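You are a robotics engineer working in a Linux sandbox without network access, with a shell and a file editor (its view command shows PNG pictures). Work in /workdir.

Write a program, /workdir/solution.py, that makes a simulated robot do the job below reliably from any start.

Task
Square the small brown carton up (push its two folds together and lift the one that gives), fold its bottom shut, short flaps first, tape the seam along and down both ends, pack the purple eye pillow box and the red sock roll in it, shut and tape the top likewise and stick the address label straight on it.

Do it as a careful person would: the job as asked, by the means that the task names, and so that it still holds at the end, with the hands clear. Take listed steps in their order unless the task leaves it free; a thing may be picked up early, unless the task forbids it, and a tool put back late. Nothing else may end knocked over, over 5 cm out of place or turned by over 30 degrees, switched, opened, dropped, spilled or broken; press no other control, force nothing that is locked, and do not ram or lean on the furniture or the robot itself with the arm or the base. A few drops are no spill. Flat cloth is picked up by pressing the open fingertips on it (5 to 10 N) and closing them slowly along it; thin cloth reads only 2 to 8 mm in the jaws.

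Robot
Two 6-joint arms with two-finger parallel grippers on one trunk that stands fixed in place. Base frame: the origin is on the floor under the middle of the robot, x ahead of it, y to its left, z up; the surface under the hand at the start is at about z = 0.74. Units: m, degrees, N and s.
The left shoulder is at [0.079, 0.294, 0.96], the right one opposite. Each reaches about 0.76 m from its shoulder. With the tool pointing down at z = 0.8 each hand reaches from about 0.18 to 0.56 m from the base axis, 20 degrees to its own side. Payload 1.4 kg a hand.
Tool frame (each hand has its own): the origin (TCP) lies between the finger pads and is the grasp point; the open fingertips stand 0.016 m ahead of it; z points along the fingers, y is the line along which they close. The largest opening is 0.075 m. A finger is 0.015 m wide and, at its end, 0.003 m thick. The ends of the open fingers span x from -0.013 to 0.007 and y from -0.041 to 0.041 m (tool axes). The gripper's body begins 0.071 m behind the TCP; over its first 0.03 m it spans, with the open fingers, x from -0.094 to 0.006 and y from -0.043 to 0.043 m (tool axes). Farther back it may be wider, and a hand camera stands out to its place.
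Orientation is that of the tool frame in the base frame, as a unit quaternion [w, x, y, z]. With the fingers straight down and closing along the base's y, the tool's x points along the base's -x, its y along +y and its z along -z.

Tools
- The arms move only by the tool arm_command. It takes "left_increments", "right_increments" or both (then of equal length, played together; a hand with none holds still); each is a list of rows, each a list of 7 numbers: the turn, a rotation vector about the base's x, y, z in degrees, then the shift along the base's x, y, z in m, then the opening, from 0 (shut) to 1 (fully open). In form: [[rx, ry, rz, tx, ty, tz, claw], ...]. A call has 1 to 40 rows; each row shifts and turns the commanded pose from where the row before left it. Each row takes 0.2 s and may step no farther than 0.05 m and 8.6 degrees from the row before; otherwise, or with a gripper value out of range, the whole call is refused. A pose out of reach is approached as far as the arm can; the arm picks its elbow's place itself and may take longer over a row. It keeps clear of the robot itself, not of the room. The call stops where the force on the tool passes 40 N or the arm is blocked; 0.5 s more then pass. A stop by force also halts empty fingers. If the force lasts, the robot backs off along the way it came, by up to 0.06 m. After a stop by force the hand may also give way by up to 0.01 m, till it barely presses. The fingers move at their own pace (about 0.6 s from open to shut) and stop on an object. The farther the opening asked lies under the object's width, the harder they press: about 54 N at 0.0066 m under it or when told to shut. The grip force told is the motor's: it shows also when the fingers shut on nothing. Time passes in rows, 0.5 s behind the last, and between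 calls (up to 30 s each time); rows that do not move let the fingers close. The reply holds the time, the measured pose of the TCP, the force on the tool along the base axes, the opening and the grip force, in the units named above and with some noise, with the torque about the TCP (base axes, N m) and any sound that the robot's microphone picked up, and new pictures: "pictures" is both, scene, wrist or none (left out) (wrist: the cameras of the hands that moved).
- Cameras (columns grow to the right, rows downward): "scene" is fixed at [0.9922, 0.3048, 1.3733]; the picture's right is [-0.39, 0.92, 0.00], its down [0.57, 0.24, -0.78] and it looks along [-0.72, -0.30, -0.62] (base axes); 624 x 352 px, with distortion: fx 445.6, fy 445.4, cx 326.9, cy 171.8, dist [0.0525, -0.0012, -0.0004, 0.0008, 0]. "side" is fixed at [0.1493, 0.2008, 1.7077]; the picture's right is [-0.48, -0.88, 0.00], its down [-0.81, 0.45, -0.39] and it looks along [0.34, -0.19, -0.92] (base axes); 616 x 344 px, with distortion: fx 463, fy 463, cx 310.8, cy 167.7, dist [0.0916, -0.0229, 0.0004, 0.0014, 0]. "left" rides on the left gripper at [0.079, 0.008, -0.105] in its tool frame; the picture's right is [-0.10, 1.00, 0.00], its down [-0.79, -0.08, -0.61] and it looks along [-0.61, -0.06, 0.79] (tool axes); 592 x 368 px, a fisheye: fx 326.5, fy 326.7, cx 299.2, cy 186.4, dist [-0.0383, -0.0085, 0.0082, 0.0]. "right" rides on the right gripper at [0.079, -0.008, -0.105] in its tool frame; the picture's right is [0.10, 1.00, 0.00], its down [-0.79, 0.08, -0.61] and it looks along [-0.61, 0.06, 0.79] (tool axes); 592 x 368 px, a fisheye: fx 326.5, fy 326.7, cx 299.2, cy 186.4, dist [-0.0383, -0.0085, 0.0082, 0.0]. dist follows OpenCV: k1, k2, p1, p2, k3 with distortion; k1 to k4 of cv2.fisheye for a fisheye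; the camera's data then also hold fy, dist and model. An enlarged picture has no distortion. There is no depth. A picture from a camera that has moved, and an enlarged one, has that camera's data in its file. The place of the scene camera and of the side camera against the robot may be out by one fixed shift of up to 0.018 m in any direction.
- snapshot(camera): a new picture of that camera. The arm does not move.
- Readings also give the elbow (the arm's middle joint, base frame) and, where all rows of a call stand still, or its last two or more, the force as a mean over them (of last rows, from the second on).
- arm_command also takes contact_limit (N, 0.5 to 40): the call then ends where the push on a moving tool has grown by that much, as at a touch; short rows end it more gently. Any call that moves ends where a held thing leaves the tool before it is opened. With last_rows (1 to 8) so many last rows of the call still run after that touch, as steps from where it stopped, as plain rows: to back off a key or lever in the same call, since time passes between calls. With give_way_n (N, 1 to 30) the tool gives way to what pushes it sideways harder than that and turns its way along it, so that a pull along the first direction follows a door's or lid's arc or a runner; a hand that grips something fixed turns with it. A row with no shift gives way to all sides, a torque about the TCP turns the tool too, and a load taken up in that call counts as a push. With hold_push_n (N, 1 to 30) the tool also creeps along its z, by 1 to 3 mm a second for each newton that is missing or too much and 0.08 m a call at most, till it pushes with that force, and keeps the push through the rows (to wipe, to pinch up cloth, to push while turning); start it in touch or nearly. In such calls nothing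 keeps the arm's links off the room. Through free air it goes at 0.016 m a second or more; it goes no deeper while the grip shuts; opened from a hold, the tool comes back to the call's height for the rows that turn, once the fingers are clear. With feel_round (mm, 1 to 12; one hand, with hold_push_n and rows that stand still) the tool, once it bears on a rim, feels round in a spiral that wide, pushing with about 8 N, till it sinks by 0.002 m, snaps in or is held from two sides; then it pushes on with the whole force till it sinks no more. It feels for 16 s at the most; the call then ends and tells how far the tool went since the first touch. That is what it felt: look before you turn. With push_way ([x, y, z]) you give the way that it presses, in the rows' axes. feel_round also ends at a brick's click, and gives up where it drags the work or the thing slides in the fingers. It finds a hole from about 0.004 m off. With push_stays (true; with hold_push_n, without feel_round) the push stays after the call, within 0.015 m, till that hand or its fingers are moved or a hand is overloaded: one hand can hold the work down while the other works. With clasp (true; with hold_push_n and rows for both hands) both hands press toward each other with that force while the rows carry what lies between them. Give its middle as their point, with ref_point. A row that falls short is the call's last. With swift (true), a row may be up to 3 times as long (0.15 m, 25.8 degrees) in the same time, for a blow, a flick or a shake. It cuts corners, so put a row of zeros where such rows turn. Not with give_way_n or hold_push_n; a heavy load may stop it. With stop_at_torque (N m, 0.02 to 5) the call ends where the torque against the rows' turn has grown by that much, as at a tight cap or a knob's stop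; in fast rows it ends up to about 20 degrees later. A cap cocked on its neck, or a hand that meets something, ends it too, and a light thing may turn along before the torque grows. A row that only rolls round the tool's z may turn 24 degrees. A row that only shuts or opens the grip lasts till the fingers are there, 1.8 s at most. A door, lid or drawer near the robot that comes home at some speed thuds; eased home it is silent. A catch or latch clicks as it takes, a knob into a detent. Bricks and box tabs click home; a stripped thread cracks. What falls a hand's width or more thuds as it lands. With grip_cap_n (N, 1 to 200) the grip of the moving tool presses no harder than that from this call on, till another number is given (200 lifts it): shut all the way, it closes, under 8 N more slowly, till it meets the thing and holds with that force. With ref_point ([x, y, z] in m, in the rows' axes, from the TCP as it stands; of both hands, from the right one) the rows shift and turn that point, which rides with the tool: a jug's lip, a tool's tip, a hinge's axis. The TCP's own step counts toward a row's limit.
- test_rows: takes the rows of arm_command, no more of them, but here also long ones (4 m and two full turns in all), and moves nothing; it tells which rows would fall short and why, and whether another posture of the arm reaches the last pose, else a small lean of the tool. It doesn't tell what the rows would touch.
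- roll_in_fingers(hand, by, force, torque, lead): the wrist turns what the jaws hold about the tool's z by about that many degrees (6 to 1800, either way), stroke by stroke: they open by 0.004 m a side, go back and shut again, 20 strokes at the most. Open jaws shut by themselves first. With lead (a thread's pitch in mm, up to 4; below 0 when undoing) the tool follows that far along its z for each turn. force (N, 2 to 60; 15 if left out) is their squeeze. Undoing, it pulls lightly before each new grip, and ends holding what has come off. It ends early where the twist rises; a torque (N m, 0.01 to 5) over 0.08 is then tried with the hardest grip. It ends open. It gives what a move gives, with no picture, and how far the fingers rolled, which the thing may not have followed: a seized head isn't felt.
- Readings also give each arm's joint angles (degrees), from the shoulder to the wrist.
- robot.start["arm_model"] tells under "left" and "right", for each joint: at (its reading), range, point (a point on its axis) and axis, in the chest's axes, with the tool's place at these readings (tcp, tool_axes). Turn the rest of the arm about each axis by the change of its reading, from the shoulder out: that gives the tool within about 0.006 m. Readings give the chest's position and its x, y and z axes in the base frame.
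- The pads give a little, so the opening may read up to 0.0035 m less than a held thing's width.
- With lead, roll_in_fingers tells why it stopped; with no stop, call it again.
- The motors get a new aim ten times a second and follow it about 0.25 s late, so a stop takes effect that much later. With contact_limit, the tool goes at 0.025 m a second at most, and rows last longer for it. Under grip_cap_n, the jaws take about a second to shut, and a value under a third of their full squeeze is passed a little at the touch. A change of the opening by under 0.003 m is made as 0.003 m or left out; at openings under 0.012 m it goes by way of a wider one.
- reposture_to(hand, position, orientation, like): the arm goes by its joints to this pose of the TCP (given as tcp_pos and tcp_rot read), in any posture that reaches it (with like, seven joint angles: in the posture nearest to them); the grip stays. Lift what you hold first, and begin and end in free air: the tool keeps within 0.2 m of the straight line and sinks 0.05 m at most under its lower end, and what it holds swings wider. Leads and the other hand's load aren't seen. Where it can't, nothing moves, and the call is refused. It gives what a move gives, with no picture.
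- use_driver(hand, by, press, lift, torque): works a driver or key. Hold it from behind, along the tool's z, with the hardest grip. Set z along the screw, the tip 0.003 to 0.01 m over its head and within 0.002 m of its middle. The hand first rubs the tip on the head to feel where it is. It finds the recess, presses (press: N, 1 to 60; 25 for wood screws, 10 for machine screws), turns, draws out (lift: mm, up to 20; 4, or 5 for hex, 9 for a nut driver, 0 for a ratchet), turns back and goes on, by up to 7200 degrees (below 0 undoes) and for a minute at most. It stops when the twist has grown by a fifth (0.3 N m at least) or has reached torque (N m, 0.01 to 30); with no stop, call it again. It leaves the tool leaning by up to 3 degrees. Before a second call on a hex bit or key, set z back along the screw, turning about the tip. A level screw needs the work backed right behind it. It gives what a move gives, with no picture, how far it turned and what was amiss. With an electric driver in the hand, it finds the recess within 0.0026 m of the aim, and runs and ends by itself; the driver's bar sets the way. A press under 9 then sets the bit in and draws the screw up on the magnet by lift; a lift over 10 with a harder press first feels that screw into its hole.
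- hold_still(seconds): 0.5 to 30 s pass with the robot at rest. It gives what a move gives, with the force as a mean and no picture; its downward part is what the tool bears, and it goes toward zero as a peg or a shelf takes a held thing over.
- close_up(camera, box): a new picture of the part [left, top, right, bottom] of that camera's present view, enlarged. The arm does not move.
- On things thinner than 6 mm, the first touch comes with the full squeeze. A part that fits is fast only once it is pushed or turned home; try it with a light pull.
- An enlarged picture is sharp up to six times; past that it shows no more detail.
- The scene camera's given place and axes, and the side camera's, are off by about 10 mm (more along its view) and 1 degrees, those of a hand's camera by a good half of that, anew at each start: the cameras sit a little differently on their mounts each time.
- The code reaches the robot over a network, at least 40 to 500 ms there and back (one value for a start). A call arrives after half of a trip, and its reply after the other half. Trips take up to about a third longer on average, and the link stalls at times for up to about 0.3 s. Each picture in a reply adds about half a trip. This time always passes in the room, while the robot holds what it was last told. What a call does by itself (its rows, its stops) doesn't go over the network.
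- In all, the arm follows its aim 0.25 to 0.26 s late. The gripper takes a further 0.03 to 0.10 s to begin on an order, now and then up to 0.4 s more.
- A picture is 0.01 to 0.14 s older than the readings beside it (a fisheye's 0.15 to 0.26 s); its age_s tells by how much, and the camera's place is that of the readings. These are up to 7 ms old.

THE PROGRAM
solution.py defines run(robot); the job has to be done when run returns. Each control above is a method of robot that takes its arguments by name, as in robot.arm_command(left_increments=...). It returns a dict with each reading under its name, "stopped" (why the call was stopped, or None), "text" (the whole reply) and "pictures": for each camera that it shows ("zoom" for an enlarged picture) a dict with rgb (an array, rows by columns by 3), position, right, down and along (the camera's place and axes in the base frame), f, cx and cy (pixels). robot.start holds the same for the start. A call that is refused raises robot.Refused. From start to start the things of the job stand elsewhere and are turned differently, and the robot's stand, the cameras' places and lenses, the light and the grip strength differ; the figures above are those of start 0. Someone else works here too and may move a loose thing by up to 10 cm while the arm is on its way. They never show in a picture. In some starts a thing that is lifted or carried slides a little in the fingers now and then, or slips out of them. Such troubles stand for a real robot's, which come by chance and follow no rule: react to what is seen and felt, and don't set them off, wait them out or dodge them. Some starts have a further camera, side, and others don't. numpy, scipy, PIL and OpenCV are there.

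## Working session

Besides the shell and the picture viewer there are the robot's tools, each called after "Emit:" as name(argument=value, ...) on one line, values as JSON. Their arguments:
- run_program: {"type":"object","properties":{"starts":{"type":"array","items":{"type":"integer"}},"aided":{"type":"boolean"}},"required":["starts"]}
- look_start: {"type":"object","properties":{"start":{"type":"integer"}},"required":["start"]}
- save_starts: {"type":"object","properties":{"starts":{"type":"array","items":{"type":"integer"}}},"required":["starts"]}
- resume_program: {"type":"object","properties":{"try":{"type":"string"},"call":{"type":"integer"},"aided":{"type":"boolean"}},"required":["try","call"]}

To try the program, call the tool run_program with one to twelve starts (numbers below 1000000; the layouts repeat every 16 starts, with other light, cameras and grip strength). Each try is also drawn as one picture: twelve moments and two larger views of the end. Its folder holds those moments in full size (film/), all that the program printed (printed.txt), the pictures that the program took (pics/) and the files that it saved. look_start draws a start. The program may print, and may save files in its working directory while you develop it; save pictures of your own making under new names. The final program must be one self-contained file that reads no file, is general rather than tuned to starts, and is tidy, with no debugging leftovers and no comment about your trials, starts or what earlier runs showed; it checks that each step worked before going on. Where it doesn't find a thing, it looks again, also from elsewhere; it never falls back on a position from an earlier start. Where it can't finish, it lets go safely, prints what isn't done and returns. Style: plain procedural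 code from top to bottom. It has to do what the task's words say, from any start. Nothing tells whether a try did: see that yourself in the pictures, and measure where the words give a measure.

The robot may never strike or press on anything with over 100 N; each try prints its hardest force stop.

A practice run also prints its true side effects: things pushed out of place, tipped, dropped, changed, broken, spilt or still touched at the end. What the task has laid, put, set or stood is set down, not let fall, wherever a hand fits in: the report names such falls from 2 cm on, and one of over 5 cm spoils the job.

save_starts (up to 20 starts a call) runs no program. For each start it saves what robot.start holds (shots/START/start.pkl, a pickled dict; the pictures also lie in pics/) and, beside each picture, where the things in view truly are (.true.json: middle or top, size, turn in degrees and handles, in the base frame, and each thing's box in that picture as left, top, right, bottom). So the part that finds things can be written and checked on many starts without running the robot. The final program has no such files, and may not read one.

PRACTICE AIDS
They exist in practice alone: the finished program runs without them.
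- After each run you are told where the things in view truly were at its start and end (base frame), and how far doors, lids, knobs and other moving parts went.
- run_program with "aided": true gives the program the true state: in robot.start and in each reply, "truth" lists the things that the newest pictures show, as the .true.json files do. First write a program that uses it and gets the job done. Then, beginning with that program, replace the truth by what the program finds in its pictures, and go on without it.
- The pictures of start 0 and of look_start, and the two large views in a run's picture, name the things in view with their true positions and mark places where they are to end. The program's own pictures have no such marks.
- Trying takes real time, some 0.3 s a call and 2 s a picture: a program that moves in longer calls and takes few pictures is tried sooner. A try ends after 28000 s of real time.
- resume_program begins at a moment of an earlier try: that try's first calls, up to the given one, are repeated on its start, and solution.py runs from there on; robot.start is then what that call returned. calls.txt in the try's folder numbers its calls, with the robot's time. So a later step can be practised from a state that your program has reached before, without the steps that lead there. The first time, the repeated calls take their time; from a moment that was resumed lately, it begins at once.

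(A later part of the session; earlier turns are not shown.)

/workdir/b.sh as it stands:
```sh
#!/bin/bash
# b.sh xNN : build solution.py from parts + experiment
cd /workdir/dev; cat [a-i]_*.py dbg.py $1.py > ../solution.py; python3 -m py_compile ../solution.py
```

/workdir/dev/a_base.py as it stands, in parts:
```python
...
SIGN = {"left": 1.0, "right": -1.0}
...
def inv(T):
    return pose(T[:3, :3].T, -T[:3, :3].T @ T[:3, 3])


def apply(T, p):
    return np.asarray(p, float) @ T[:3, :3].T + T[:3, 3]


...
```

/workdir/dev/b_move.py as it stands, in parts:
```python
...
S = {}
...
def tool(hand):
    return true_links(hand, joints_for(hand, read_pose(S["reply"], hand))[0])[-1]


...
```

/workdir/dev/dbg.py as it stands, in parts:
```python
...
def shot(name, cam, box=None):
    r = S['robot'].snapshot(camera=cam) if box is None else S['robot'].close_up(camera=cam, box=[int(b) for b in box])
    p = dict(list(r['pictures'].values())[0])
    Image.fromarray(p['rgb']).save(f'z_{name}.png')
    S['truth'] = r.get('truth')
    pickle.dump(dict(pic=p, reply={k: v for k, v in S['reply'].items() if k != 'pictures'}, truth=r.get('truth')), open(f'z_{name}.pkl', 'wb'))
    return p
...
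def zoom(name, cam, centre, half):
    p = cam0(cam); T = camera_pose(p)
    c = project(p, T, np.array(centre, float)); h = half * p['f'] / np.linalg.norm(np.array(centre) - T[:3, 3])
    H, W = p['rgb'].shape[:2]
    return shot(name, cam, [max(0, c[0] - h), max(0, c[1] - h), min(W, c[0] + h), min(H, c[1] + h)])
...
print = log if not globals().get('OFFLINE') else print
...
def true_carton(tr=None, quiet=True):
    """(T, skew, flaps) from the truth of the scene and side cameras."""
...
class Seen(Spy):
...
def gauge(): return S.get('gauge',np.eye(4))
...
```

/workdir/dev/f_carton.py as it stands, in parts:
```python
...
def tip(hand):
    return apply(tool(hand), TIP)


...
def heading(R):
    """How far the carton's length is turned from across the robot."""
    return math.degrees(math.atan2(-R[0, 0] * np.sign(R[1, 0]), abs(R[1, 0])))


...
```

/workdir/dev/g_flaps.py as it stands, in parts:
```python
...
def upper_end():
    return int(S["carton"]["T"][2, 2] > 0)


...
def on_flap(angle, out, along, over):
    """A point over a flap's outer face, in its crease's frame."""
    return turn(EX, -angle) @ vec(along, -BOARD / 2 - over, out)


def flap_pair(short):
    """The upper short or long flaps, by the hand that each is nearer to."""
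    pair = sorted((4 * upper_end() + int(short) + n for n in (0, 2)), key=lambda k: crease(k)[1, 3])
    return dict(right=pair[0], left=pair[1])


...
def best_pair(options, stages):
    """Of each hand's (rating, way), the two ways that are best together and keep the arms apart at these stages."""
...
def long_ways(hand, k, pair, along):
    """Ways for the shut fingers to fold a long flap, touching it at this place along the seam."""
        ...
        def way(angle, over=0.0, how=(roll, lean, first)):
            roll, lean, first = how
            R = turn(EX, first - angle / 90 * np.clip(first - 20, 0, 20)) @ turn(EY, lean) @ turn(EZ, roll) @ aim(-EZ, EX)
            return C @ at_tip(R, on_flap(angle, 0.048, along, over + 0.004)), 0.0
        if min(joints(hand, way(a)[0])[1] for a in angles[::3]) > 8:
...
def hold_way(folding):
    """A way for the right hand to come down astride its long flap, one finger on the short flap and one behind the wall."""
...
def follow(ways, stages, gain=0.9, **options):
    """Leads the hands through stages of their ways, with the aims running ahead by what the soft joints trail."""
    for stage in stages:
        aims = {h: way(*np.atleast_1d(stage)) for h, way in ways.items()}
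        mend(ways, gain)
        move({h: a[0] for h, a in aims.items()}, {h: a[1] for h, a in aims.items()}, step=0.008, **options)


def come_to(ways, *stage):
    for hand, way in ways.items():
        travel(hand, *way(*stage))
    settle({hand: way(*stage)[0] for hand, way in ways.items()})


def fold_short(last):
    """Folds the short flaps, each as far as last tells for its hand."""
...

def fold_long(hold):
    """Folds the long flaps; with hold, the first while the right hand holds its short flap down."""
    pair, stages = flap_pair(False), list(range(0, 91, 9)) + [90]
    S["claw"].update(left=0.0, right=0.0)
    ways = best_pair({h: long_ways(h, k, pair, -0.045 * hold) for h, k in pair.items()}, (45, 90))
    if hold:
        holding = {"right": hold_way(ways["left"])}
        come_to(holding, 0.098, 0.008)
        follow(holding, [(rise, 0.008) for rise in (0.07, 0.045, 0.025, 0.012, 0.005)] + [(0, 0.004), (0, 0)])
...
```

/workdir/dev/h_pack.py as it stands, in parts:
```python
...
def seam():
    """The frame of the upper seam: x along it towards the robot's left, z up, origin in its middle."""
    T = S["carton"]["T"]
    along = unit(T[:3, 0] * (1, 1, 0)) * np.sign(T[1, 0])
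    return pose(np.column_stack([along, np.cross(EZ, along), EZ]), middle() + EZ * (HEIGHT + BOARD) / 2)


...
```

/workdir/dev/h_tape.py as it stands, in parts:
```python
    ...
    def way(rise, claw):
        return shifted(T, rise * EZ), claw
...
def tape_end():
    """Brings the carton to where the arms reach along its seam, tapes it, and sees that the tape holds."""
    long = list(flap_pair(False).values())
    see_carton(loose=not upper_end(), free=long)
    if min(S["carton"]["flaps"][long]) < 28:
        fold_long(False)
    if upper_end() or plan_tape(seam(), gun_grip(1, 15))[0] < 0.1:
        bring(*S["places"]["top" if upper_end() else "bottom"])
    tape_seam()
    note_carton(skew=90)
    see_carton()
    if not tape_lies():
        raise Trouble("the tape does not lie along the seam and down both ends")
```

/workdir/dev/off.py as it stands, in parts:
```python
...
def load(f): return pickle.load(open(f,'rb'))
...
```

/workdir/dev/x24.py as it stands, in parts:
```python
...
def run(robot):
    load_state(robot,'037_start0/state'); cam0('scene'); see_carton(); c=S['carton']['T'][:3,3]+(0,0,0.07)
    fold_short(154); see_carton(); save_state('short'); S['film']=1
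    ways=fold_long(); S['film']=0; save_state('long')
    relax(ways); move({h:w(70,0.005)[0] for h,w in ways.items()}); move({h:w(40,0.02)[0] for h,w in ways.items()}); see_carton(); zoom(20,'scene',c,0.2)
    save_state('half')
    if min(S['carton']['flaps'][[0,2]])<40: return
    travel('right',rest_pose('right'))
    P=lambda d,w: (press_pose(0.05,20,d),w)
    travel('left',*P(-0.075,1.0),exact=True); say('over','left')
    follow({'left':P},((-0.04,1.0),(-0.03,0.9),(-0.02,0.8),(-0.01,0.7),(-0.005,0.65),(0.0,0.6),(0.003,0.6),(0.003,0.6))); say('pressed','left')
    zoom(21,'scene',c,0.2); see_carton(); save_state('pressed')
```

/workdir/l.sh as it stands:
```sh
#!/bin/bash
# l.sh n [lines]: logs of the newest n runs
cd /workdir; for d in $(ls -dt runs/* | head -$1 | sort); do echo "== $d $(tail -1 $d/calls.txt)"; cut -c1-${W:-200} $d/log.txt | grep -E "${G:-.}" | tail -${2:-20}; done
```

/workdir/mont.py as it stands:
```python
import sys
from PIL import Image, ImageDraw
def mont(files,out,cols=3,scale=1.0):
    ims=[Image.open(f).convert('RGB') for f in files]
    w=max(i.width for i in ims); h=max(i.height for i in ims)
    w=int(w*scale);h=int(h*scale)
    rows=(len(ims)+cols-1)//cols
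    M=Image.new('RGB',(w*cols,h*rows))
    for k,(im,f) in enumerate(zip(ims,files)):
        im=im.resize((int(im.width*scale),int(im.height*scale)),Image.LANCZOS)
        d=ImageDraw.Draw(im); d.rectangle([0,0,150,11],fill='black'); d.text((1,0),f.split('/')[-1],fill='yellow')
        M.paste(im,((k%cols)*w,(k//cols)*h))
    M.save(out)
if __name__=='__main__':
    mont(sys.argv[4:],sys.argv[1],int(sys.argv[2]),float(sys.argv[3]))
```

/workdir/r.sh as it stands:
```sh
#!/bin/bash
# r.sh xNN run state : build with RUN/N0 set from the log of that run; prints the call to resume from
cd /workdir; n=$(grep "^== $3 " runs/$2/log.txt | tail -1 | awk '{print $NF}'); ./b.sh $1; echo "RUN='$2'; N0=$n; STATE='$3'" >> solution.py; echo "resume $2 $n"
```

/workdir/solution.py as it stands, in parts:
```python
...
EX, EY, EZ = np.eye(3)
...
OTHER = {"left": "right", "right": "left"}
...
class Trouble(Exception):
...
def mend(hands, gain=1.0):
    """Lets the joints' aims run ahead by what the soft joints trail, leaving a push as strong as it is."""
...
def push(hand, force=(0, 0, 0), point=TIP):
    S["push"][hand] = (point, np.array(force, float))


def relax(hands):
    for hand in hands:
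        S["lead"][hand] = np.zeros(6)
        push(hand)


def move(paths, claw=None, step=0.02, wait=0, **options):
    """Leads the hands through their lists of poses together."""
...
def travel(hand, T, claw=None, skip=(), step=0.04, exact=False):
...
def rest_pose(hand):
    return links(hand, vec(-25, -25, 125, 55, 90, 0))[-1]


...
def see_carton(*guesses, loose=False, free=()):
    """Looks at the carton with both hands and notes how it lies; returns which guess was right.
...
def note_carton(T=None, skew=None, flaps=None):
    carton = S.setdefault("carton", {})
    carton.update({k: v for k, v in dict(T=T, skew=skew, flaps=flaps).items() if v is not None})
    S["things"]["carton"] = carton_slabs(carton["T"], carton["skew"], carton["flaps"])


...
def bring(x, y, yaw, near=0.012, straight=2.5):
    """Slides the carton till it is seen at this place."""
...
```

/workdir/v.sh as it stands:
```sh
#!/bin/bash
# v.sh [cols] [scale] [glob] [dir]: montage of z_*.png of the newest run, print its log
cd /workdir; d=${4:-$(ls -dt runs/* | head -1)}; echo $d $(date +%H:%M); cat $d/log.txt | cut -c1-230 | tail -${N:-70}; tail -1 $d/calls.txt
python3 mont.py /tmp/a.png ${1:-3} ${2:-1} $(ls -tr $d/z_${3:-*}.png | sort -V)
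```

Emit:
resume_program(try="087_start34", call=454, aided=true)

```text
start 34: the program ran to its end; ended at 898 s after 175 calls; force stops 0; side effects: none; picture: runs/088_start34/film.png
truly, at the start (base frame, m): small brown carton middle [0.379, 0.129, 0.742], turned -89.0 degrees; purple eye pillow box middle [0.356, 0.342, 0.758], turned 92.0 degrees; small brown carton inside top [0.334, 0.128, 0.818], turned -89.0 degrees; red sock roll middle [0.371, -0.178, 0.76], turned -87.0 degrees; address label middle [0.499, 0.44, 0.815], turned -105.0 degrees; small brown carton back bottom flap middle [0.292, -0.022, 0.751], turned to 0.0 degrees (shut 90.0, open 0.0); small brown carton back wall middle [0.381, -0.021, 0.751], turned to 178.0 degrees (shut 90.0, open 0.0); small brown carton left bottom flap middle [0.294, 0.163, 0.748], turned to 0.0 degrees (shut 90.0, open 0.0); small brown carton front bottom flap middle [0.29, 0.128, 0.742], turned to 0.0 degrees (shut 90.0, open 0.0); small brown carton right wall middle [0.381, -0.056, 0.744], turned to 2.0 degrees (shut 90.0, open 0.0); small brown carton left wall middle [0.379, 0.164, 0.748], turned to 2.0 degrees (shut 90.0, open 0.0); label feeder middle [0.525, 0.433, 0.777], turned -105.0 degrees; small brown carton left top flap middle [0.464, 0.165, 0.748], turned to 0.0 degrees (shut 90.0, open 0.0); small brown carton back top flap middle [0.47, -0.02, 0.751], turned to 0.0 degrees (shut 90.0, open 0.0); small brown carton front top flap middle [0.468, 0.13, 0.742], turned to 0.0 degrees (shut 90.0, open 0.0)
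truly, at the end (base frame, m): small brown carton middle [0.485, 0.056, 0.792], turned -48.0 degrees; purple eye pillow box middle [0.422, -0.042, 0.765], turned 43.0 degrees; red sock roll middle [0.473, 0.0, 0.767], turned -135.0 degrees; address label middle [0.499, 0.44, 0.815], turned -105.0 degrees; small brown carton left top flap middle [0.378, 0.059, 0.841], turned to 87.3 degrees (shut 90.0, open 0.0); small brown carton back top flap middle [0.39, -0.03, 0.872], turned to 41.8 degrees (shut 90.0, open 0.0); small brown carton front top flap middle [0.463, 0.035, 0.866], turned to 52.9 degrees (shut 90.0, open 0.0); small brown carton left wall middle [0.353, 0.087, 0.792], turned to 90.3 degrees (shut 90.0, open 0.0); small brown carton back wall middle [0.371, -0.047, 0.792], turned to 89.7 degrees (shut 90.0, open 0.0); small brown carton right top flap middle [0.478, -0.05, 0.841], turned to 87.4 degrees (shut 90.0, open 0.0); small brown carton left bottom flap middle [0.378, 0.059, 0.745], turned to 89.7 degrees (shut 90.0, open 0.0); small brown carton front bottom flap middle [0.457, 0.03, 0.742], turned to 90.0 degrees (shut 90.0, open 0.0); small brown carton right wall middle [0.503, -0.078, 0.792], turned to 90.3 degrees (shut 90.0, open 0.0); small brown carton right bottom flap middle [0.478, -0.05, 0.745], turned to 89.7 degrees (shut 90.0, open 0.0); carton leaflet middle [0.717, 0.098, 0.873], turned -80.0 degrees
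truly, parts that move: small brown carton back bottom flap turns from 90 (shut) to 0 (open) degrees: 0 at the start, 0 to 90.2 on the way, 90 at the end; small brown carton back wall turns from 90 (shut) to 0 (open) degrees: 178 at the start, 89.7 to 178 on the way, 89.7 at the end; small brown carton left bottom flap turns from 90 (shut) to 0 (open) degrees: 0 at the start, 0 to 89.9 on the way, 89.7 at the end; small brown carton front bottom flap turns from 90 (shut) to 0 (open) degrees: 0 at the start, 0 to 90.2 on the way, 90 at the end; small brown carton right wall turns from 90 (shut) to 0 (open) degrees: 2 at the start, 2 to 90.3 on the way, 90.3 at the end; small brown carton left wall turns from 90 (shut) to 0 (open) degrees: 2 at the start, 2 to 90.3 on the way, 90.3 at the end; small brown carton left top flap turns from 90 (shut) to 0 (open) degrees: 0 at the start, 0 to 149.1 on the way, 87.3 at the end; small brown carton back top flap turns from 90 (shut) to 0 (open) degrees: 0 at the start, -1.2 to 75.7 on the way, 41.8 at the end
```

```bash
cd /workdir; W=220 ./l.sh 1 70 | sed 's/\. / /g; s/\.\]/]/g; s/  */ /g'
```

```text
== runs/088_start34 629 898.0 s snapshot
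16 see t 771 mid [0.427 0.008 0.792] hd 40.5 sk 90.0 sh 0.77 [0 0 0 0] | off [0 1 0] 1.2 sk 90 [1 1 1 0]
 rated 1.16
17 see t 816 mid [0.428 0.009 0.792] hd 43.2 sk 90.0 sh 0.71 [ 0 84 0 75] | off [0 1 0] 0.5 sk 90 [ 1 87 1 76]
== short2 t 816 real 73 call 489
 rated 0.68
 rated hold 0.89
824 C [-1 1] -0.5 [ 1 87 1 76] l [104 14 134] e[0 2 1] F[ 3 1 -2] r [-56 52 64] e[-1 -3 3] F[-0 -4 2]
825 C [-1 1] -0.5 [ 1 87 1 76] l [104 14 135] e[-0 2 1] F[ 3 1 -1] r [-55 56 36] e[-1 1 1] F[ 0 -2 2]
827 C [-1 1] -0.5 [ 1 87 1 76] l [104 14 135] e[-0 2 1] F[ 3 0 -1] r [-54 54 16] e[ 1 -1 -0] F[-2 -4 2]
828 C [-1 1] -0.5 [ 1 87 1 78] l [103 14 135] e[-0 2 1] F[ 3 -1 -1] r [-55 55 3] e[-0 -0 0] F[-1 -3 2]
830 C [-1 1] -0.5 [ 1 87 1 82] l [104 14 135] e[-0 2 1] F[ 3 -0 -0] r [-54 54 -2] e[-0 -1 3] F[-0 0 4]
831 C [-1 1] -0.5 [ 1 87 3 83] l [104 14 135] e[-0 2 1] F[ 3 -0 -2] r [-54 53 -2] e[-0 -2 6] F[-1 -1 6]
833 C [-1 -1] -0.2 [ 1 87 2 84] l [103 16 135] e[-0 2 1] F[ 3 0 -1] r [-55 57 -3] e[-1 -1 4] F[-0 -1 10]
838 C [-1 -1] -0.2 [ 1 87 2 84] l [ -42 -102 52] e[ 2 -0 6] F[2 0 0] r [-55 57 -3] e[-0 -1 4] F[-1 -1 9]
839 C [-1 -1] -0.2 [ 1 87 2 84] l [ -46 -102 48] e[-2 -0 2] F[2 2 2] r [-54 57 -3] e[-0 -1 4] F[-1 -1 9]
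840 C [-1 -1] -0.2 [ 1 87 2 84] l [ -42 -100 44] e[ 1 1 -3] F[ 2 2 -1] r [-54 57 -3] e[-0 -1 4] F[-1 -1 8]
841 C [-1 -1] -0.2 [ 1 87 2 84] l [ -43 -100 37] e[ 1 1 -9] F[-8 -8 -1] r [-54 57 -3] e[-0 -1 4] F[-0 -0 9]
843 C [-1 -1] -0.2 [ 1 87 2 84] l [-47 -84 48] e[-3 -2 1] F[-7 -7 0] r [-54 57 -3] e[-0 -1 4] F[-1 -1 8]
844 C [-1 -1] -0.3 [ 2 87 2 84] l [-45 -81 47] e[-1 -7 -0] F[-7 -8 0] r [-54 57 -3] e[-0 -1 4] F[-1 -1 9]
845 C [-1 -1] -0.2 [ 5 87 2 84] l [-45 -77 46] e[ -1 -11 0] F[-7 -8 1] r [-54 57 -3] e[-0 -1 4] F[-1 -1 10]
847 C [-1 -1] -0.2 [10 87 2 84] l [-45 -72 45] e[ -1 -12 2] F[-5 -9 3] r [-54 57 -3] e[-0 -1 4] F[-1 -0 8]
848 C [-1 -1] -0.3 [15 87 3 85] l [-46 -66 44] e[ -2 -12 5] F[ 3 -5 2] r [-54 56 -3] e[ 0 -0 4] F[-1 -0 9]
849 C [-1 -0] -0.3 [28 87 3 85] l [-47 -54 40] e[-3 -6 6] F[ -4 -11 3] r [-54 56 -3] e[ 0 -0 4] F[-1 0 9]
850 C [-1 -0] -0.4 [34 87 3 86] l [-47 -50 38] e[-3 -7 8] F[ -1 -10 5] r [-54 56 -3] e[ 0 -0 4] F[ 0 -0 9]
852 C [-1 -0] -0.4 [61 88 3 88] l [-47 -36 24] e[-3 1 -0] F[ -4 -12 4] r [-54 56 -3] e[ 0 -0 4] F[-0 -1 9]
853 C [-1 -1] -0.4 [73 88 2 89] l [-47 -22 20] e[-3 11 2] F[-3 -8 4] r [-54 57 -3] e[ 0 -1 4] F[-1 -1 8]
854 C [-1 -1] -0.5 [79 89 2 89] l [-45 -16 15] e[-1 14 3] F[-7 -7 4] r [-54 57 -3] e[ 1 -1 4] F[-0 -1 9]
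856 C [-1 -1] -0.4 [84 89 2 89] l [-44 -15 9] e[-1 14 5] F[ 0 -2 5] r [-54 57 -3] e[ 0 -1 4] F[-1 1 9]
857 C [-1 -1] -0.4 [85 89 2 89] l [-44 -18 7] e[-0 11 3] F[-4 -1 5] r [-53 57 -3] e[ 1 -1 4] F[-1 1 8]
858 C [-1 -1] -0.4 [86 89 -1 89] l [-44 -18 7] e[ 0 10 3] F[-2 -0 4] r [-52 58 -1] e[2 1 3] F[ 0 3 -1]
861 C [-1 -1] -0.4 [86 89 -1 89] l [-44 -18 7] e[ 0 10 3] F[-3 -1 4] r [-52 58 37] e[ 2 1 -4] F[-1 0 -2]
863 C [-1 -1] -0.4 [86 89 -1 89] l [-44 -18 7] e[ 0 10 3] F[-1 -0 5] r [-53 59 84] e[ 1 2 -5] F[ 1 5 -4]
866 C [-1 -1] -0.4 [86 89 -1 90] l [-44 -18 7] e[ 0 10 2] F[-3 1 5] r [-45 103 45] e[ 0 1 -1] F[-1 -4 1]
867 C [-1 -1] -0.4 [90 90 -1 90] l [-43 -23 1] e[ 1 5 -3] F[-3 0 8] r [-45 104 45] e[ 0 1 -1] F[-2 -3 -0]
868 C [-1 -1] -0.4 [90 90 -1 90] l [-40 -23 -2] e[ 4 5 -6] F[-3 2 15] r [-45 104 45] e[ 0 1 -1] F[-2 -4 0]
870 C [-1 -1] -0.5 [90 90 -1 90] l [-39 -31 -2] e[ 5 -2 -6] F[ 2 1 16] r [-44 83 45] e[ 1 1 -2] F[ 2 6 -1]
872 C [-1 -1] -0.5 [90 90 1 90] l [-37 -25 -2] e[ 7 4 -7] F[ 3 1 16] r [-44 79 44] e[ 1 4 -3] F[ 1 5 -0]
873 C [-1 -1] -0.4 [90 90 6 90] l [-36 -17 -2] e[ 7 11 -6] F[-1 -1 17] r [-44 75 43] e[ 1 7 -3] F[1 7 1]
874 C [-1 -1] -0.4 [90 90 14 90] l [-32 -10 -2] e[12 18 -6] F[-1 -0 17] r [-43 68 43] e[ 1 8 -1] F[ 1 12 3]
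875 C [-1 -1] -0.4 [90 90 24 90] l [-32 -10 -2] e[12 18 -6] F[ 0 -0 16] r [-43 60 38] e[ 2 7 -2] F[ 2 14 3]
876 C [-1 -1] -0.5 [90 90 38 90] l [-32 -10 -2] e[12 19 -6] F[ 1 1 16] r [-43 51 33] e[ 2 4 -3] F[ 1 13 2]
878 C [-1 -1] -0.4 [90 90 48 90] l [-32 -10 -2] e[12 18 -6] F[ 2 1 17] r [-43 46 29] e[ 2 4 -3] F[ 2 12 2]
879 C [-1 -1] -0.5 [90 90 57 90] l [-33 -14 -2] e[11 14 -6] F[ 1 1 16] r [-43 41 24] e[ 2 4 -2] F[ 3 15 2]
880 C [-1 -1] -0.4 [90 90 65 90] l [-35 -18 -2] e[ 9 10 -6] F[-1 0 16] r [-43 36 19] e[ 1 3 -0] F[ 3 12 4]
882 C [-1 -3] -0.2 [90 90 70 90] l [-37 -21 -2] e[ 7 5 -6] F[ 3 2 14] r [-45 18 21] e[ -1 -15 10] F[1 8 4]
883 C [-1 -3] -0.2 [90 90 75 90] l [-37 -21 -2] e[ 6 5 -6] F[-1 0 16] r [-47 12 18] e[ -3 -20 14] F[1 8 3]
884 C [-1 -3] -0.2 [90 90 75 90] l [-37 -21 -2] e[ 7 5 -6] F[-0 -0 17] r [-48 12 17] e[ -4 -19 12] F[-1 -0 5]
886 C [-1 -3] -0.2 [86 89 76 89] l [-44 -26 6] e[-1 -0 2] F[ 4 1 -0] r [-48 12 16] e[ -4 -19 12] F[-1 1 5]
887 C [-1 -3] -0.2 [58 88 57 88] l [-44 -35 32] e[-1 -2 7] F[ 4 3 -0] r [-47 26 34] e[ -3 -12 9] F[-1 -5 1]
889 C [-1 -3] -0.2 [53 87 42 87] l [-41 -64 54] e[ 2 -1 3] F[ 8 6 -1] r [-44 67 51] e[-0 -1 -1] F[-1 -5 0]
893 C [-1 -3] -0.2 [53 87 42 87] l [103 14 132] e[-1 -0 -1] F[-7 -1 4] r [-45 68 50] e[-1 0 -2] F[-1 -3 0]
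18 see t 898 mid [0.431 0.008 0.792] hd 42.6 sk 90.0 sh 0.71 [54 90 45 90] | off [ 0 -2 0] 0.4 sk 90 [53 87 42 87]
== long2 t 898 real 160 call 629
```

```bash
cd /workdir; ls runs/087_start34/film; awk '$1>=486 && $1<=545' runs/087_start34/calls.txt | awk '{printf "%s:%s ", $1, $2}'; python3 mont.py /tmp/a.png 3 0.7 $(ls runs/087_start34/film/* | sed -n 5,10p)
```

```text
00_698s.png
01_735s.png
02_735s.png
03_777s.png
04_777s.png
05_822s.png
06_822s.png
07_866s.png
08_866s.png
09_912s.png
10_912s.png
11_935s.png
486:813.1 487:813.2 488:816.5 489:816.7 490:822.2 491:823.1 492:824.5 493:825.9 494:827.2 495:828.2 496:829.1 497:830.4 498:831.8 499:835.3 500:836.2 501:837.0 502:838.1 503:839.3 504:840.2 505:841.0 506:841.8 507:842.8 508:843.6 509:844.5 510:845.3 511:846.2 512:847.0 513:847.9 514:848.7 515:850.1 516:851.9 517:853.8 518:856.1 519:856.9 520:858.0 521:859.2 522:860.1 523:860.9 524:861.8 525:862.6 526:863.5 527:864.3 528:865.1 529:866.0 530:867.0 531:867.9 532:868.7 533:870.0 534:871.0 535:872.4 536:876.5 537:876.8 538:880.8 539:880.9 540:885.2 541:885.3 542:887.7 543:887.8 544:889.4 545:890.2 
```

View /tmp/a.png

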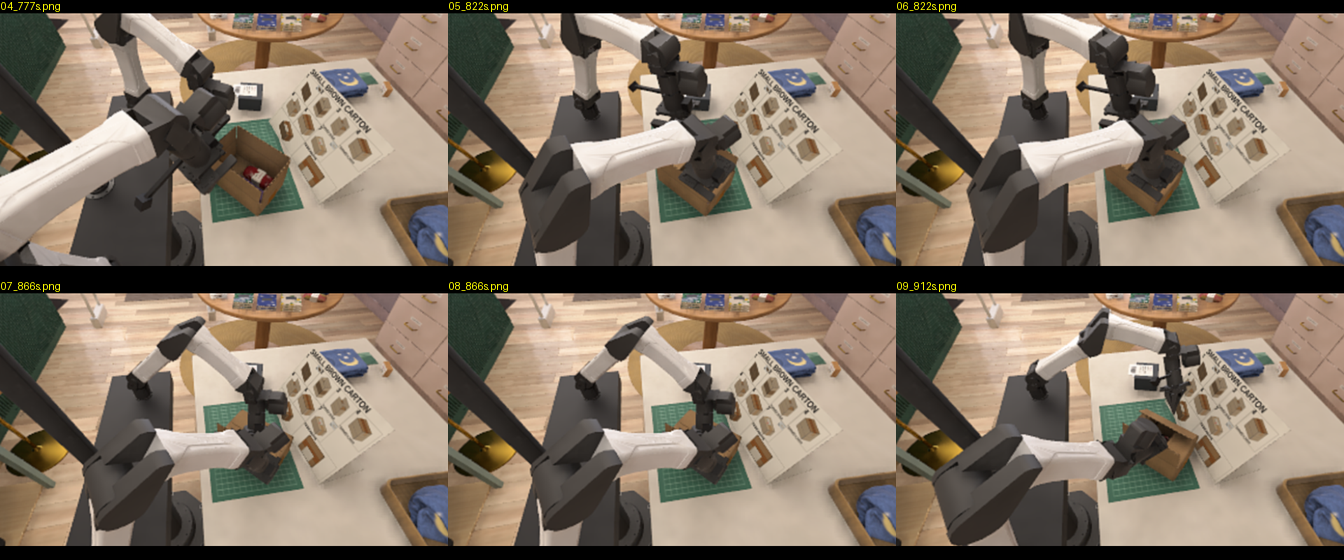

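```bash
cd /workdir/dev; cat > x53.py <<'E'
@guarded
def run(robot):
    S.clear(); S.update(pickle.load(open('/workdir/runs/087_start34/v_c17.pkl','rb'))['state']); S['robot']=Seen(robot); S['reply']=robot.start
    F=seam(); T0=S['carton']['T']
    c=true_carton(); E=gauge()@c['T']; A=F[:3,:3]; Fn=E@inv(T0)@F
    print(round(S['reply']['time']),'C',((E-T0)[:3,3]@A*1000).round()[:2],round(heading(E)-heading(T0),1),c['flaps'][4:].round(),*[f"{h[0]} {(apply(inv(Fn),tip(h))*1000).round()} z{(tool(h)[:3,2]@A).round(2)} x{(tool(h)[:3,0]@A).round(2)} F{(np.array(S['reply'][h+'_wrist_force'])@A).round()}" for h in SIGN])
    zoom('a','scene',F[:3,3],0.15); shot('b','left'); shot('c','right')
E
cd ..; ./b.sh x53
```

```text
(no output)
```

Emit:
resume_program(try="087_start34", call=527, aided=true)

```text
start 34: the program ran to its end; ended at 866 s after 6 calls; force stops 0; side effects: mail carton back top is still touched; mail carton front top is still touched; picture: runs/089_start34/film.png
truly, at the start (base frame, m): small brown carton middle [0.379, 0.129, 0.742], turned -89.0 degrees; purple eye pillow box middle [0.356, 0.342, 0.758], turned 92.0 degrees; small brown carton inside top [0.334, 0.128, 0.818], turned -89.0 degrees; red sock roll middle [0.371, -0.178, 0.76], turned -87.0 degrees; address label middle [0.499, 0.44, 0.815], turned -105.0 degrees; small brown carton back bottom flap middle [0.292, -0.022, 0.751], turned to 0.0 degrees (shut 90.0, open 0.0); small brown carton back wall middle [0.381, -0.021, 0.751], turned to 178.0 degrees (shut 90.0, open 0.0); small brown carton left bottom flap middle [0.294, 0.163, 0.748], turned to 0.0 degrees (shut 90.0, open 0.0); small brown carton front bottom flap middle [0.29, 0.128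, 0.742], turned to 0.0 degrees (shut 90.0, open 0.0); small brown carton right wall middle [0.381, -0.056, 0.744], turned to 2.0 degrees (shut 90.0, open 0.0); small brown carton left wall middle [0.379, 0.164, 0.748], turned to 2.0 degrees (shut 90.0, open 0.0); label feeder middle [0.525, 0.433, 0.777], turned -105.0 degrees; small brown carton left top flap middle [0.464, 0.165, 0.748], turned to 0.0 degrees (shut 90.0, open 0.0); small brown carton back top flap middle [0.47, -0.02, 0.751], turned to 0.0 degrees (shut 90.0, open 0.0); small brown carton front top flap middle [0.468, 0.13, 0.742], turned to 0.0 degrees (shut 90.0, open 0.0)
truly, at the end (base frame, m): small brown carton middle [0.516, 0.097, 0.792], turned -45.0 degrees; purple eye pillow box middle [0.455, -0.006, 0.765], turned 45.0 degrees; small brown carton inside top [0.462, 0.043, 0.748], turned -45.0 degrees; red sock roll middle [0.505, 0.038, 0.767], turned -132.0 degrees; address label middle [0.499, 0.44, 0.815], turned -105.0 degrees; small brown carton back top flap middle [0.408, -0.011, 0.881], turned to 0.8 degrees (shut 90.0, open 0.0); small brown carton back wall middle [0.408, -0.011, 0.792], turned to 89.7 degrees (shut 90.0, open 0.0); small brown carton right top flap middle [0.514, -0.009, 0.839], turned to 90.0 degrees (shut 90.0, open 0.0); small brown carton front top flap middle [0.489, 0.07, 0.843], turned to 90.3 degrees (shut 90.0, open 0.0); small brown carton back bottom flap middle [0.434, 0.016, 0.742], turned to 90.0 degrees (shut 90.0, open 0.0); small brown carton left top flap middle [0.409, 0.095, 0.839], turned to 90.1 degrees (shut 90.0, open 0.0); small brown carton right wall middle [0.541, -0.036, 0.792], turned to 90.3 degrees (shut 90.0, open 0.0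); small brown carton front bottom flap middle [0.489, 0.07, 0.742], turned to 90.0 degrees (shut 90.0, open 0.0); small brown carton left bottom flap middle [0.409, 0.095, 0.745], turned to 89.7 degrees (shut 90.0, open 0.0); small brown carton left wall middle [0.382, 0.122, 0.792], turned to 90.3 degrees (shut 90.0, open 0.0); carton leaflet middle [0.717, 0.098, 0.873], turned -80.0 degrees
truly, parts that move: small brown carton back bottom flap turns from 90 (shut) to 0 (open) degrees: 0 at the start, 0 to 90.2 on the way, 90 at the end; small brown carton back wall turns from 90 (shut) to 0 (open) degrees: 178 at the start, 89.7 to 178 on the way, 89.7 at the end; small brown carton left bottom flap turns from 90 (shut) to 0 (open) degrees: 0 at the start, 0 to 89.9 on the way, 89.7 at the end; small brown carton front bottom flap turns from 90 (shut) to 0 (open) degrees: 0 at the start, 0 to 90.2 on the way, 90 at the end; small brown carton right wall turns from 90 (shut) to 0 (open) degrees: 2 at the start, 2 to 90.3 on the way, 90.3 at the end; small brown carton left wall turns from 90 (shut) to 0 (open) degrees: 2 at the start, 2 to 90.3 on the way, 90.3 at the end; small brown carton left top flap turns from 90 (shut) to 0 (open) degrees: 0 at the start, 0 to 149 on the way, 90.1 at the end; small brown carton back top flap turns from 90 (shut) to 0 (open) degrees: 0 at the start, -1.4 to 13 on the way, 0.8 at the end
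```

```bash
cd /workdir; ./v.sh 3 0.8
```

```text
runs/089_start34 09:41
864 C [  6. -56.] 3.7 [90. 90.  1. 90.] l [-20.  37. -41.] z[-0.39  0.5  -0.77] x[ 0.54 -0.55 -0.63] F[-0.  3. 10.] r [-47.  84.  34.] z[-0.01 -0.51 -0.86] x[ 1.    0.   -0.01] F[ 0.  4. -0.]
533 865.6 s snapshot
```

View /tmp/a.png

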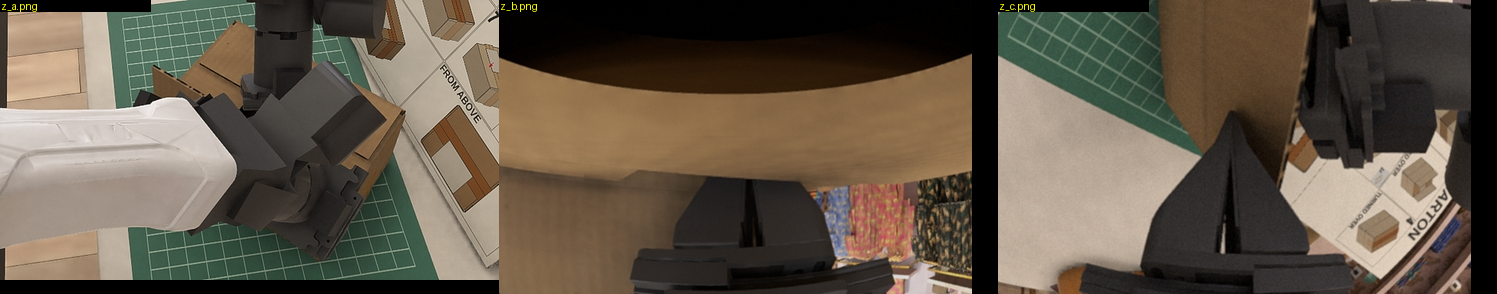

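```bash
cd /workdir/dev; python3 - <<'E'
s=open('g_flaps.py').read()
s=s.replace("on_flap(angle, 0.048, along, over + 0.004)","on_flap(angle, np.interp(angle, (0, 50, 90), (0.052, 0.048, 0.04)), along, over + 0.004)")
old=s[s.index('def fold_long('):]
new='''def fold_long():
    """Folds the long flaps together; in turn where one is ahead already, or where a short flap must be held down first."""
    pair, stages, flaps = flap_pair(False), list(range(0, 91, 9)) + [90], S["carton"]["flaps"]
    short, angles = flap_pair(True)["right"], flaps[list(pair.values())]
    hold = bool(flaps[short] < 85 and max(angles) < 20)
    first = "left" if hold else max(SIGN, key=lambda h: flaps[pair[h]])
    S["claw"].update(left=0.0, right=0.0)
    ways = best_pair({h: long_ways(h, k, pair, -0.045 * hold) for h, k in pair.items()}, (45, 90))
    if hold:
        holding = {"right": hold_way(ways["left"])}
        come_to(holding, 0.098, 0.008)
        follow(holding, [(rise, 0.008) for rise in (0.07, 0.045, 0.025, 0.012, 0.005)] + [(0, 0.004), (0, 0)])
    if hold or np.ptp(angles) > 20:
        second = {OTHER[first]: ways[OTHER[first]]}
        if not hold:
            travel(OTHER[first], rest_pose(OTHER[first]))
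        come_to({first: ways[first]}, 0, 0.02)
        follow({first: ways[first]}, stages)
        flaps[[short, pair[first]]] = 90
        note_carton()
        if hold:
            relax(holding)
            follow(holding, [(0.005, 0.008), (0.05, 0.008), (0.098, 0.008)], 0)
        come_to(second, 0, 0.02)
        relax([first])
        for force in (8, 16, 16):
            push(first, -force * EZ)
            move({first: ways[first](90)[0]})
            mend([first], 0.5)
        follow(second, stages)
        push(first)
        move({first: ways[first](90)[0]})
    else:
        come_to(ways, 0, 0.02)
        follow(ways, stages)
    relax(ways)
    move({h: way(70, 0.005)[0] for h, way in ways.items()})
    move({h: way(40, 0.02)[0] for h, way in ways.items()})
    flaps[4 * upper_end():][:4] = 90 - S["spring"], 90, 90 - S["spring"], 90
    note_carton()
    see_carton(loose=not upper_end(), free=list(pair.values()))


def shut_end():
    """Folds the upper short flaps far enough for them to rest level, then the long ones over them."""
    short, long = list(flap_pair(True).values()), list(flap_pair(False).values())
    see_carton(loose=not upper_end(), free=long + short)
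    if upper_end():
        bring(*S["places"]["packing"], near=0.03, straight=6)
    last = float(np.clip(92 + 1.32 * S["spring"], 105, 154))
    if max(S["carton"]["flaps"][long]) < 20:
        fold_short(dict(left=last, right=min(last, 128) if upper_end() else last))
        if min(S["carton"]["flaps"][short]) < 65:
            raise Trouble("the short flaps do not stay down")
    fold_long()
    if min(S["carton"]["flaps"][long]) < 28:
        raise Trouble("the long flaps do not stay over the short ones")
'''
s=s.replace(old,new); open('g_flaps.py','w').write(s)
s=open('h_tape.py').read()
s=s.replace("fold_long(False)","fold_long()"); open('h_tape.py','w').write(s)
E
cd ..; ./r.sh x50 087_start34 sock; echo "TRIES=2" >> solution.py
```

```text
resume 087_start34 454
```

Emit:
resume_program(try="087_start34", call=454, aided=true)

```text
start 34: the program ran to its end; ended at 1355 s after 377 calls; force stops 0; side effects: mail carton back top is still touched; mail carton front top is still touched; picture: runs/090_start34/film.png
truly, at the start (base frame, m): small brown carton middle [0.379, 0.129, 0.742], turned -89.0 degrees; purple eye pillow box middle [0.356, 0.342, 0.758], turned 92.0 degrees; small brown carton inside top [0.334, 0.128, 0.818], turned -89.0 degrees; red sock roll middle [0.371, -0.178, 0.76], turned -87.0 degrees; address label middle [0.499, 0.44, 0.815], turned -105.0 degrees; small brown carton back bottom flap middle [0.292, -0.022, 0.751], turned to 0.0 degrees (shut 90.0, open 0.0); small brown carton back wall middle [0.381, -0.021, 0.751], turned to 178.0 degrees (shut 90.0, open 0.0); small brown carton left bottom flap middle [0.294, 0.163, 0.748], turned to 0.0 degrees (shut 90.0, open 0.0); small brown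 carton front bottom flap middle [0.29, 0.128, 0.742], turned to 0.0 degrees (shut 90.0, open 0.0); small brown carton right wall middle [0.381, -0.056, 0.744], turned to 2.0 degrees (shut 90.0, open 0.0); small brown carton left wall middle [0.379, 0.164, 0.748], turned to 2.0 degrees (shut 90.0, open 0.0); label feeder middle [0.525, 0.433, 0.777], turned -105.0 degrees; small brown carton left top flap middle [0.464, 0.165, 0.748], turned to 0.0 degrees (shut 90.0, open 0.0); small brown carton back top flap middle [0.47, -0.02, 0.751], turned to 0.0 degrees (shut 90.0, open 0.0); small brown carton front top flap middle [0.468, 0.13, 0.742], turned to 0.0 degrees (shut 90.0, open 0.0)
truly, at the end (base frame, m): small brown carton middle [0.488, -0.047, 0.792], turned -45.0 degrees; purple eye pillow box middle [0.43, -0.147, 0.765], turned 46.0 degrees; red sock roll middle [0.48, -0.102, 0.767], turned -130.0 degrees; address label middle [0.499, 0.44, 0.815], turned -105.0 degrees; small brown carton left top flap middle [0.381, -0.049, 0.839], turned to 90.0 degrees (shut 90.0, open 0.0); small brown carton back top flap middle [0.405, -0.128, 0.843], turned to 90.3 degrees (shut 90.0, open 0.0); small brown carton front top flap middle [0.461, -0.074, 0.843], turned to 90.3 degrees (shut 90.0, open 0.0); small brown carton left wall middle [0.354, -0.022, 0.792], turned to 90.2 degrees (shut 90.0, open 0.0); red tape gun middle [0.519, -0.481, 0.769], turned 50.0 degrees; small brown carton back wall middle [0.378, -0.155, 0.792], turned to 89.8 degrees (shut 90.0, open 0.0); small brown carton left bottom flap middle [0.381, -0.049, 0.745], turned to 89.7 degrees (shut 90.0, open 0.0); small brown carton right top flap middle [0.485, -0.153, 0.839], turned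 to 90.0 degrees (shut 90.0, open 0.0); small brown carton back bottom flap middle [0.405, -0.128, 0.742], turned to 90.0 degrees (shut 90.0, open 0.0); small brown carton front bottom flap middle [0.461, -0.074, 0.742], turned to 90.0 degrees (shut 90.0, open 0.0); small brown carton right bottom flap middle [0.485, -0.153, 0.745], turned to 89.7 degrees (shut 90.0, open 0.0); small brown carton right wall middle [0.512, -0.181, 0.792], turned to 90.2 degrees (shut 90.0, open 0.0)
truly, parts that move: small brown carton back bottom flap turns from 90 (shut) to 0 (open) degrees: 0 at the start, 0 to 90.2 on the way, 90 at the end; small brown carton back wall turns from 90 (shut) to 0 (open) degrees: 178 at the start, 89.7 to 178 on the way, 89.8 at the end; small brown carton left bottom flap turns from 90 (shut) to 0 (open) degrees: 0 at the start, 0 to 89.9 on the way, 89.7 at the end; small brown carton front bottom flap turns from 90 (shut) to 0 (open) degrees: 0 at the start, 0 to 90.2 on the way, 90 at the end; small brown carton right wall turns from 90 (shut) to 0 (open) degrees: 2 at the start, 2 to 90.3 on the way, 90.2 at the end; small brown carton left wall turns from 90 (shut) to 0 (open) degrees: 2 at the start, 2 to 90.3 on the way, 90.2 at the end; small brown carton left top flap turns from 90 (shut) to 0 (open) degrees: 0 at the start, 0 to 148 on the way, 90 at the end; small brown carton back top flap turns from 90 (shut) to 0 (open) degrees: 0 at the start, -0.5 to 90.3 on the way, 90.3 at the end
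```

```bash
cd /workdir; ./v.sh 1 0.7 | cut -c1-220 | sed "s/'rip', //g"
```

```text
runs/090_start34 09:56
16 see t 771 mid [0.426 0.005 0.792] hd 40.8 sk 90.0 sh 0.70 [0 0 3 3] | off [-2 -3  0] 0.9 sk 90 [1 1 1 0]
  rated 1.16
17 see t 818 mid [0.428 0.003 0.792] hd 41.3 sk 90.0 sh 0.71 [ 0 84  3 75] | off [ 0 -3  0] 0.3 sk 90 [ 1 86  1 74]
  rated 0.6
  rated hold 0.89
RETRY shut2 the left arm does not reach ['shut_end', 'fold_long', 'come_to', 'travel', 'move']
18 see t 852 mid [0.43  0.006 0.792] hd 41.5 sk 90.0 sh 0.78 [ 3 84  0 72] | off [2 0 0] 0.1 sk 90 [ 1 86  2 74]
  rated 1.16
19 see t 899 mid [0.433 0.003 0.792] hd 42.6 sk 90.0 sh 0.68 [ 3 84  0 78] | off [2 1 0] 0.6 sk 90 [ 1 87  1 76]
  rated 0.7
  rated hold 0.89
20 see t 968 mid [0.441 0.007 0.792] hd 48.1 sk 90.0 sh 0.88 [54 90 42 90] | off [ 0 -1  0] 0.4 sk 90 [53 87 40 87]
== shut2 t 968 real 173 call 599
21 see t 972 mid [0.443 0.008 0.792] hd 48.4 sk 90.0 sh 0.81 [51 90 39 90] | off [2 1 0] 0.1 sk 90 [53 87 40 87]
  slide left 0.28
  slide right 0.69
22 see t 1011 mid [ 0.433 -0.115  0.792] hd 42.9 sk 90.0 sh 0.59 [51 90 39 90] | off [-1 -3  0] 0.7 sk 90 [53 87 40 87]
  slide left 0.26
  slide right 0.69
23 see t 1048 mid [ 0.435 -0.116  0.792] hd 43.4 sk 90.0 sh 0.75 [51 90 39 90] | off [ 0 -1  0] 0.2 sk 90 [53 87 40 87]
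  slide left 0.23
  slide right 0.69
24 see t 1079 mid [ 0.436 -0.117  0.792] hd 43.3 sk 90.0 sh 0.84 [51 90 39 90] | off [ 0 -1  0] 0.2 sk 90 [53 87 40 87]
tape 0.59 -50 52 [0.59 1.03 1.03 0.8 ]
gun [ 0.534 -0.47 ] 51 0.68/0.99 off [ 6 -2  0] 0.2 tilt 0
   shift 7 gun [36. 16.] 0.00/0.00 [-6.  2.  0.]
gun [ 0.537 -0.472] 52 0.70/0.98 off [ 6 -6  0] 1.0 tilt 0
   shift 8 gun [36. 16.] 0.00/0.00 [-6.  6.  0.]
gun [ 0.534 -0.471] 52 0.68/0.98 off [ 5 -3  0] 1.0 tilt 0
   shift 9 gun [36.  8.] 0.00/0.00 [-5.  3.  0.]
gun [ 0.534 -0.471] 52 0.68/0.98 off [ 6 -3  0] 1.0 tilt 0
   shift 10 gun [36. 16.] 0.00/0.00 [-6.  3.  0.]
gun [ 0.535 -0.472] 53 0.69/0.98 off [ 5 -4  0] 2.1 tilt 0
   shift 11 gun [36.  8.] 0.00/0.00 [-5.  4.  0.]
RETRY tape2 the gun does not stay in the hand ['tape_end', 'tape_seam', 'take']
25 see t 1182 mid [ 0.454 -0.01   0.792] hd 31.6 sk 90.0 sh 0.81 [54 90 51 90] | off [0 3 0] 0.2 sk 90 [53 87 53 87]
26 see t 1189 mid [ 0.454 -0.013  0.792] hd 31.5 sk 90.0 sh 0.58 [54 90 54 90] | off [ 0 -1  0] 0.2 sk 90 [53 87 53 87]
  slide left 0.44
  slide right 0.71
27 see t 1222 mid [ 0.449 -0.084  0.792] hd 45.6 sk 90.0 sh 0.70 [54 90 54 90] | off [-1 -2  0] 0.3 sk 90 [53 87 53 87]
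  slide left 0.32
  slide right 0.69
28 see t 1253 mid [ 0.44  -0.092  0.792] hd 44.1 sk 90.0 sh 0.70 [54 90 54 90] | off [-1 -3  0] 0.5 sk 90 [53 87 53 87]
  slide left 0.33
  slide right 0.69
29 see t 1283 mid [ 0.436 -0.098  0.792] hd 45.1 sk 90.0 sh 0.72 [54 90 54 90] | off [ 0 -4  0] 0.4 sk 90 [53 87 53 87]
tape 0.62 -50 52 [0.62 1.03 1.03 0.8 ]
gun [ 0.535 -0.472] 52 0.68/0.98 off [ 5 -5  0] 1.4 tilt 0
   shift 12 gun [36. 16.] 0.00/0.00 [-5.  5.  0.]
gun [ 0.533 -0.472] 52 0.67/0.99 off [ 4 -3  0] 1.0 tilt 0
   shift 13 gun [36. 16.] 0.00/0.00 [-4.  3.  0.]
gun [ 0.533 -0.472] 51 0.70/0.98 off [ 4 -3  0] 0.6 tilt 0
   shift 14 gun [36. 16.] 0.00/0.00 [-4.  3.  0.]
gun [ 0.533 -0.472] 52 0.68/0.98 off [ 4 -3  0] 1.0 tilt 0
   shift 15 gun [36. 16.] 0.00/0.00 [-4.  3.  0.]
gun [ 0.533 -0.471] 51 0.68/0.98 off [ 5 -2  0] 0.6 tilt 0
   shift 16 gun [36. 16.] 0.00/0.00 [-5.  2.  0.]
TROUBLE the gun does not stay in the hand [('stage', 2484), ('tape_end', 2183), ('tape_seam', 2112), ('take', 1273)]
831 1355.2 s snapshotls: cannot access 'runs/090_start34/z_*.png': No such file or directory
Traceback (most recent call last):
  File "/workdir/mont.py", line 15, in <module>
    mont(sys.argv[4:],sys.argv[1],int(sys.argv[2]),float(sys.argv[3]))
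    ~~~~^^^^^^^^^^^^^^^^^^^^^^^^^^^^^^^^^^^^^^^^^^^^^^^^^^^^^^^^^^^^^^
  File "/workdir/mont.py", line 5, in mont
    w=max(i.width for i in ims); h=max(i.height for i in ims)
ValueError: max() iterable argument is empty
```

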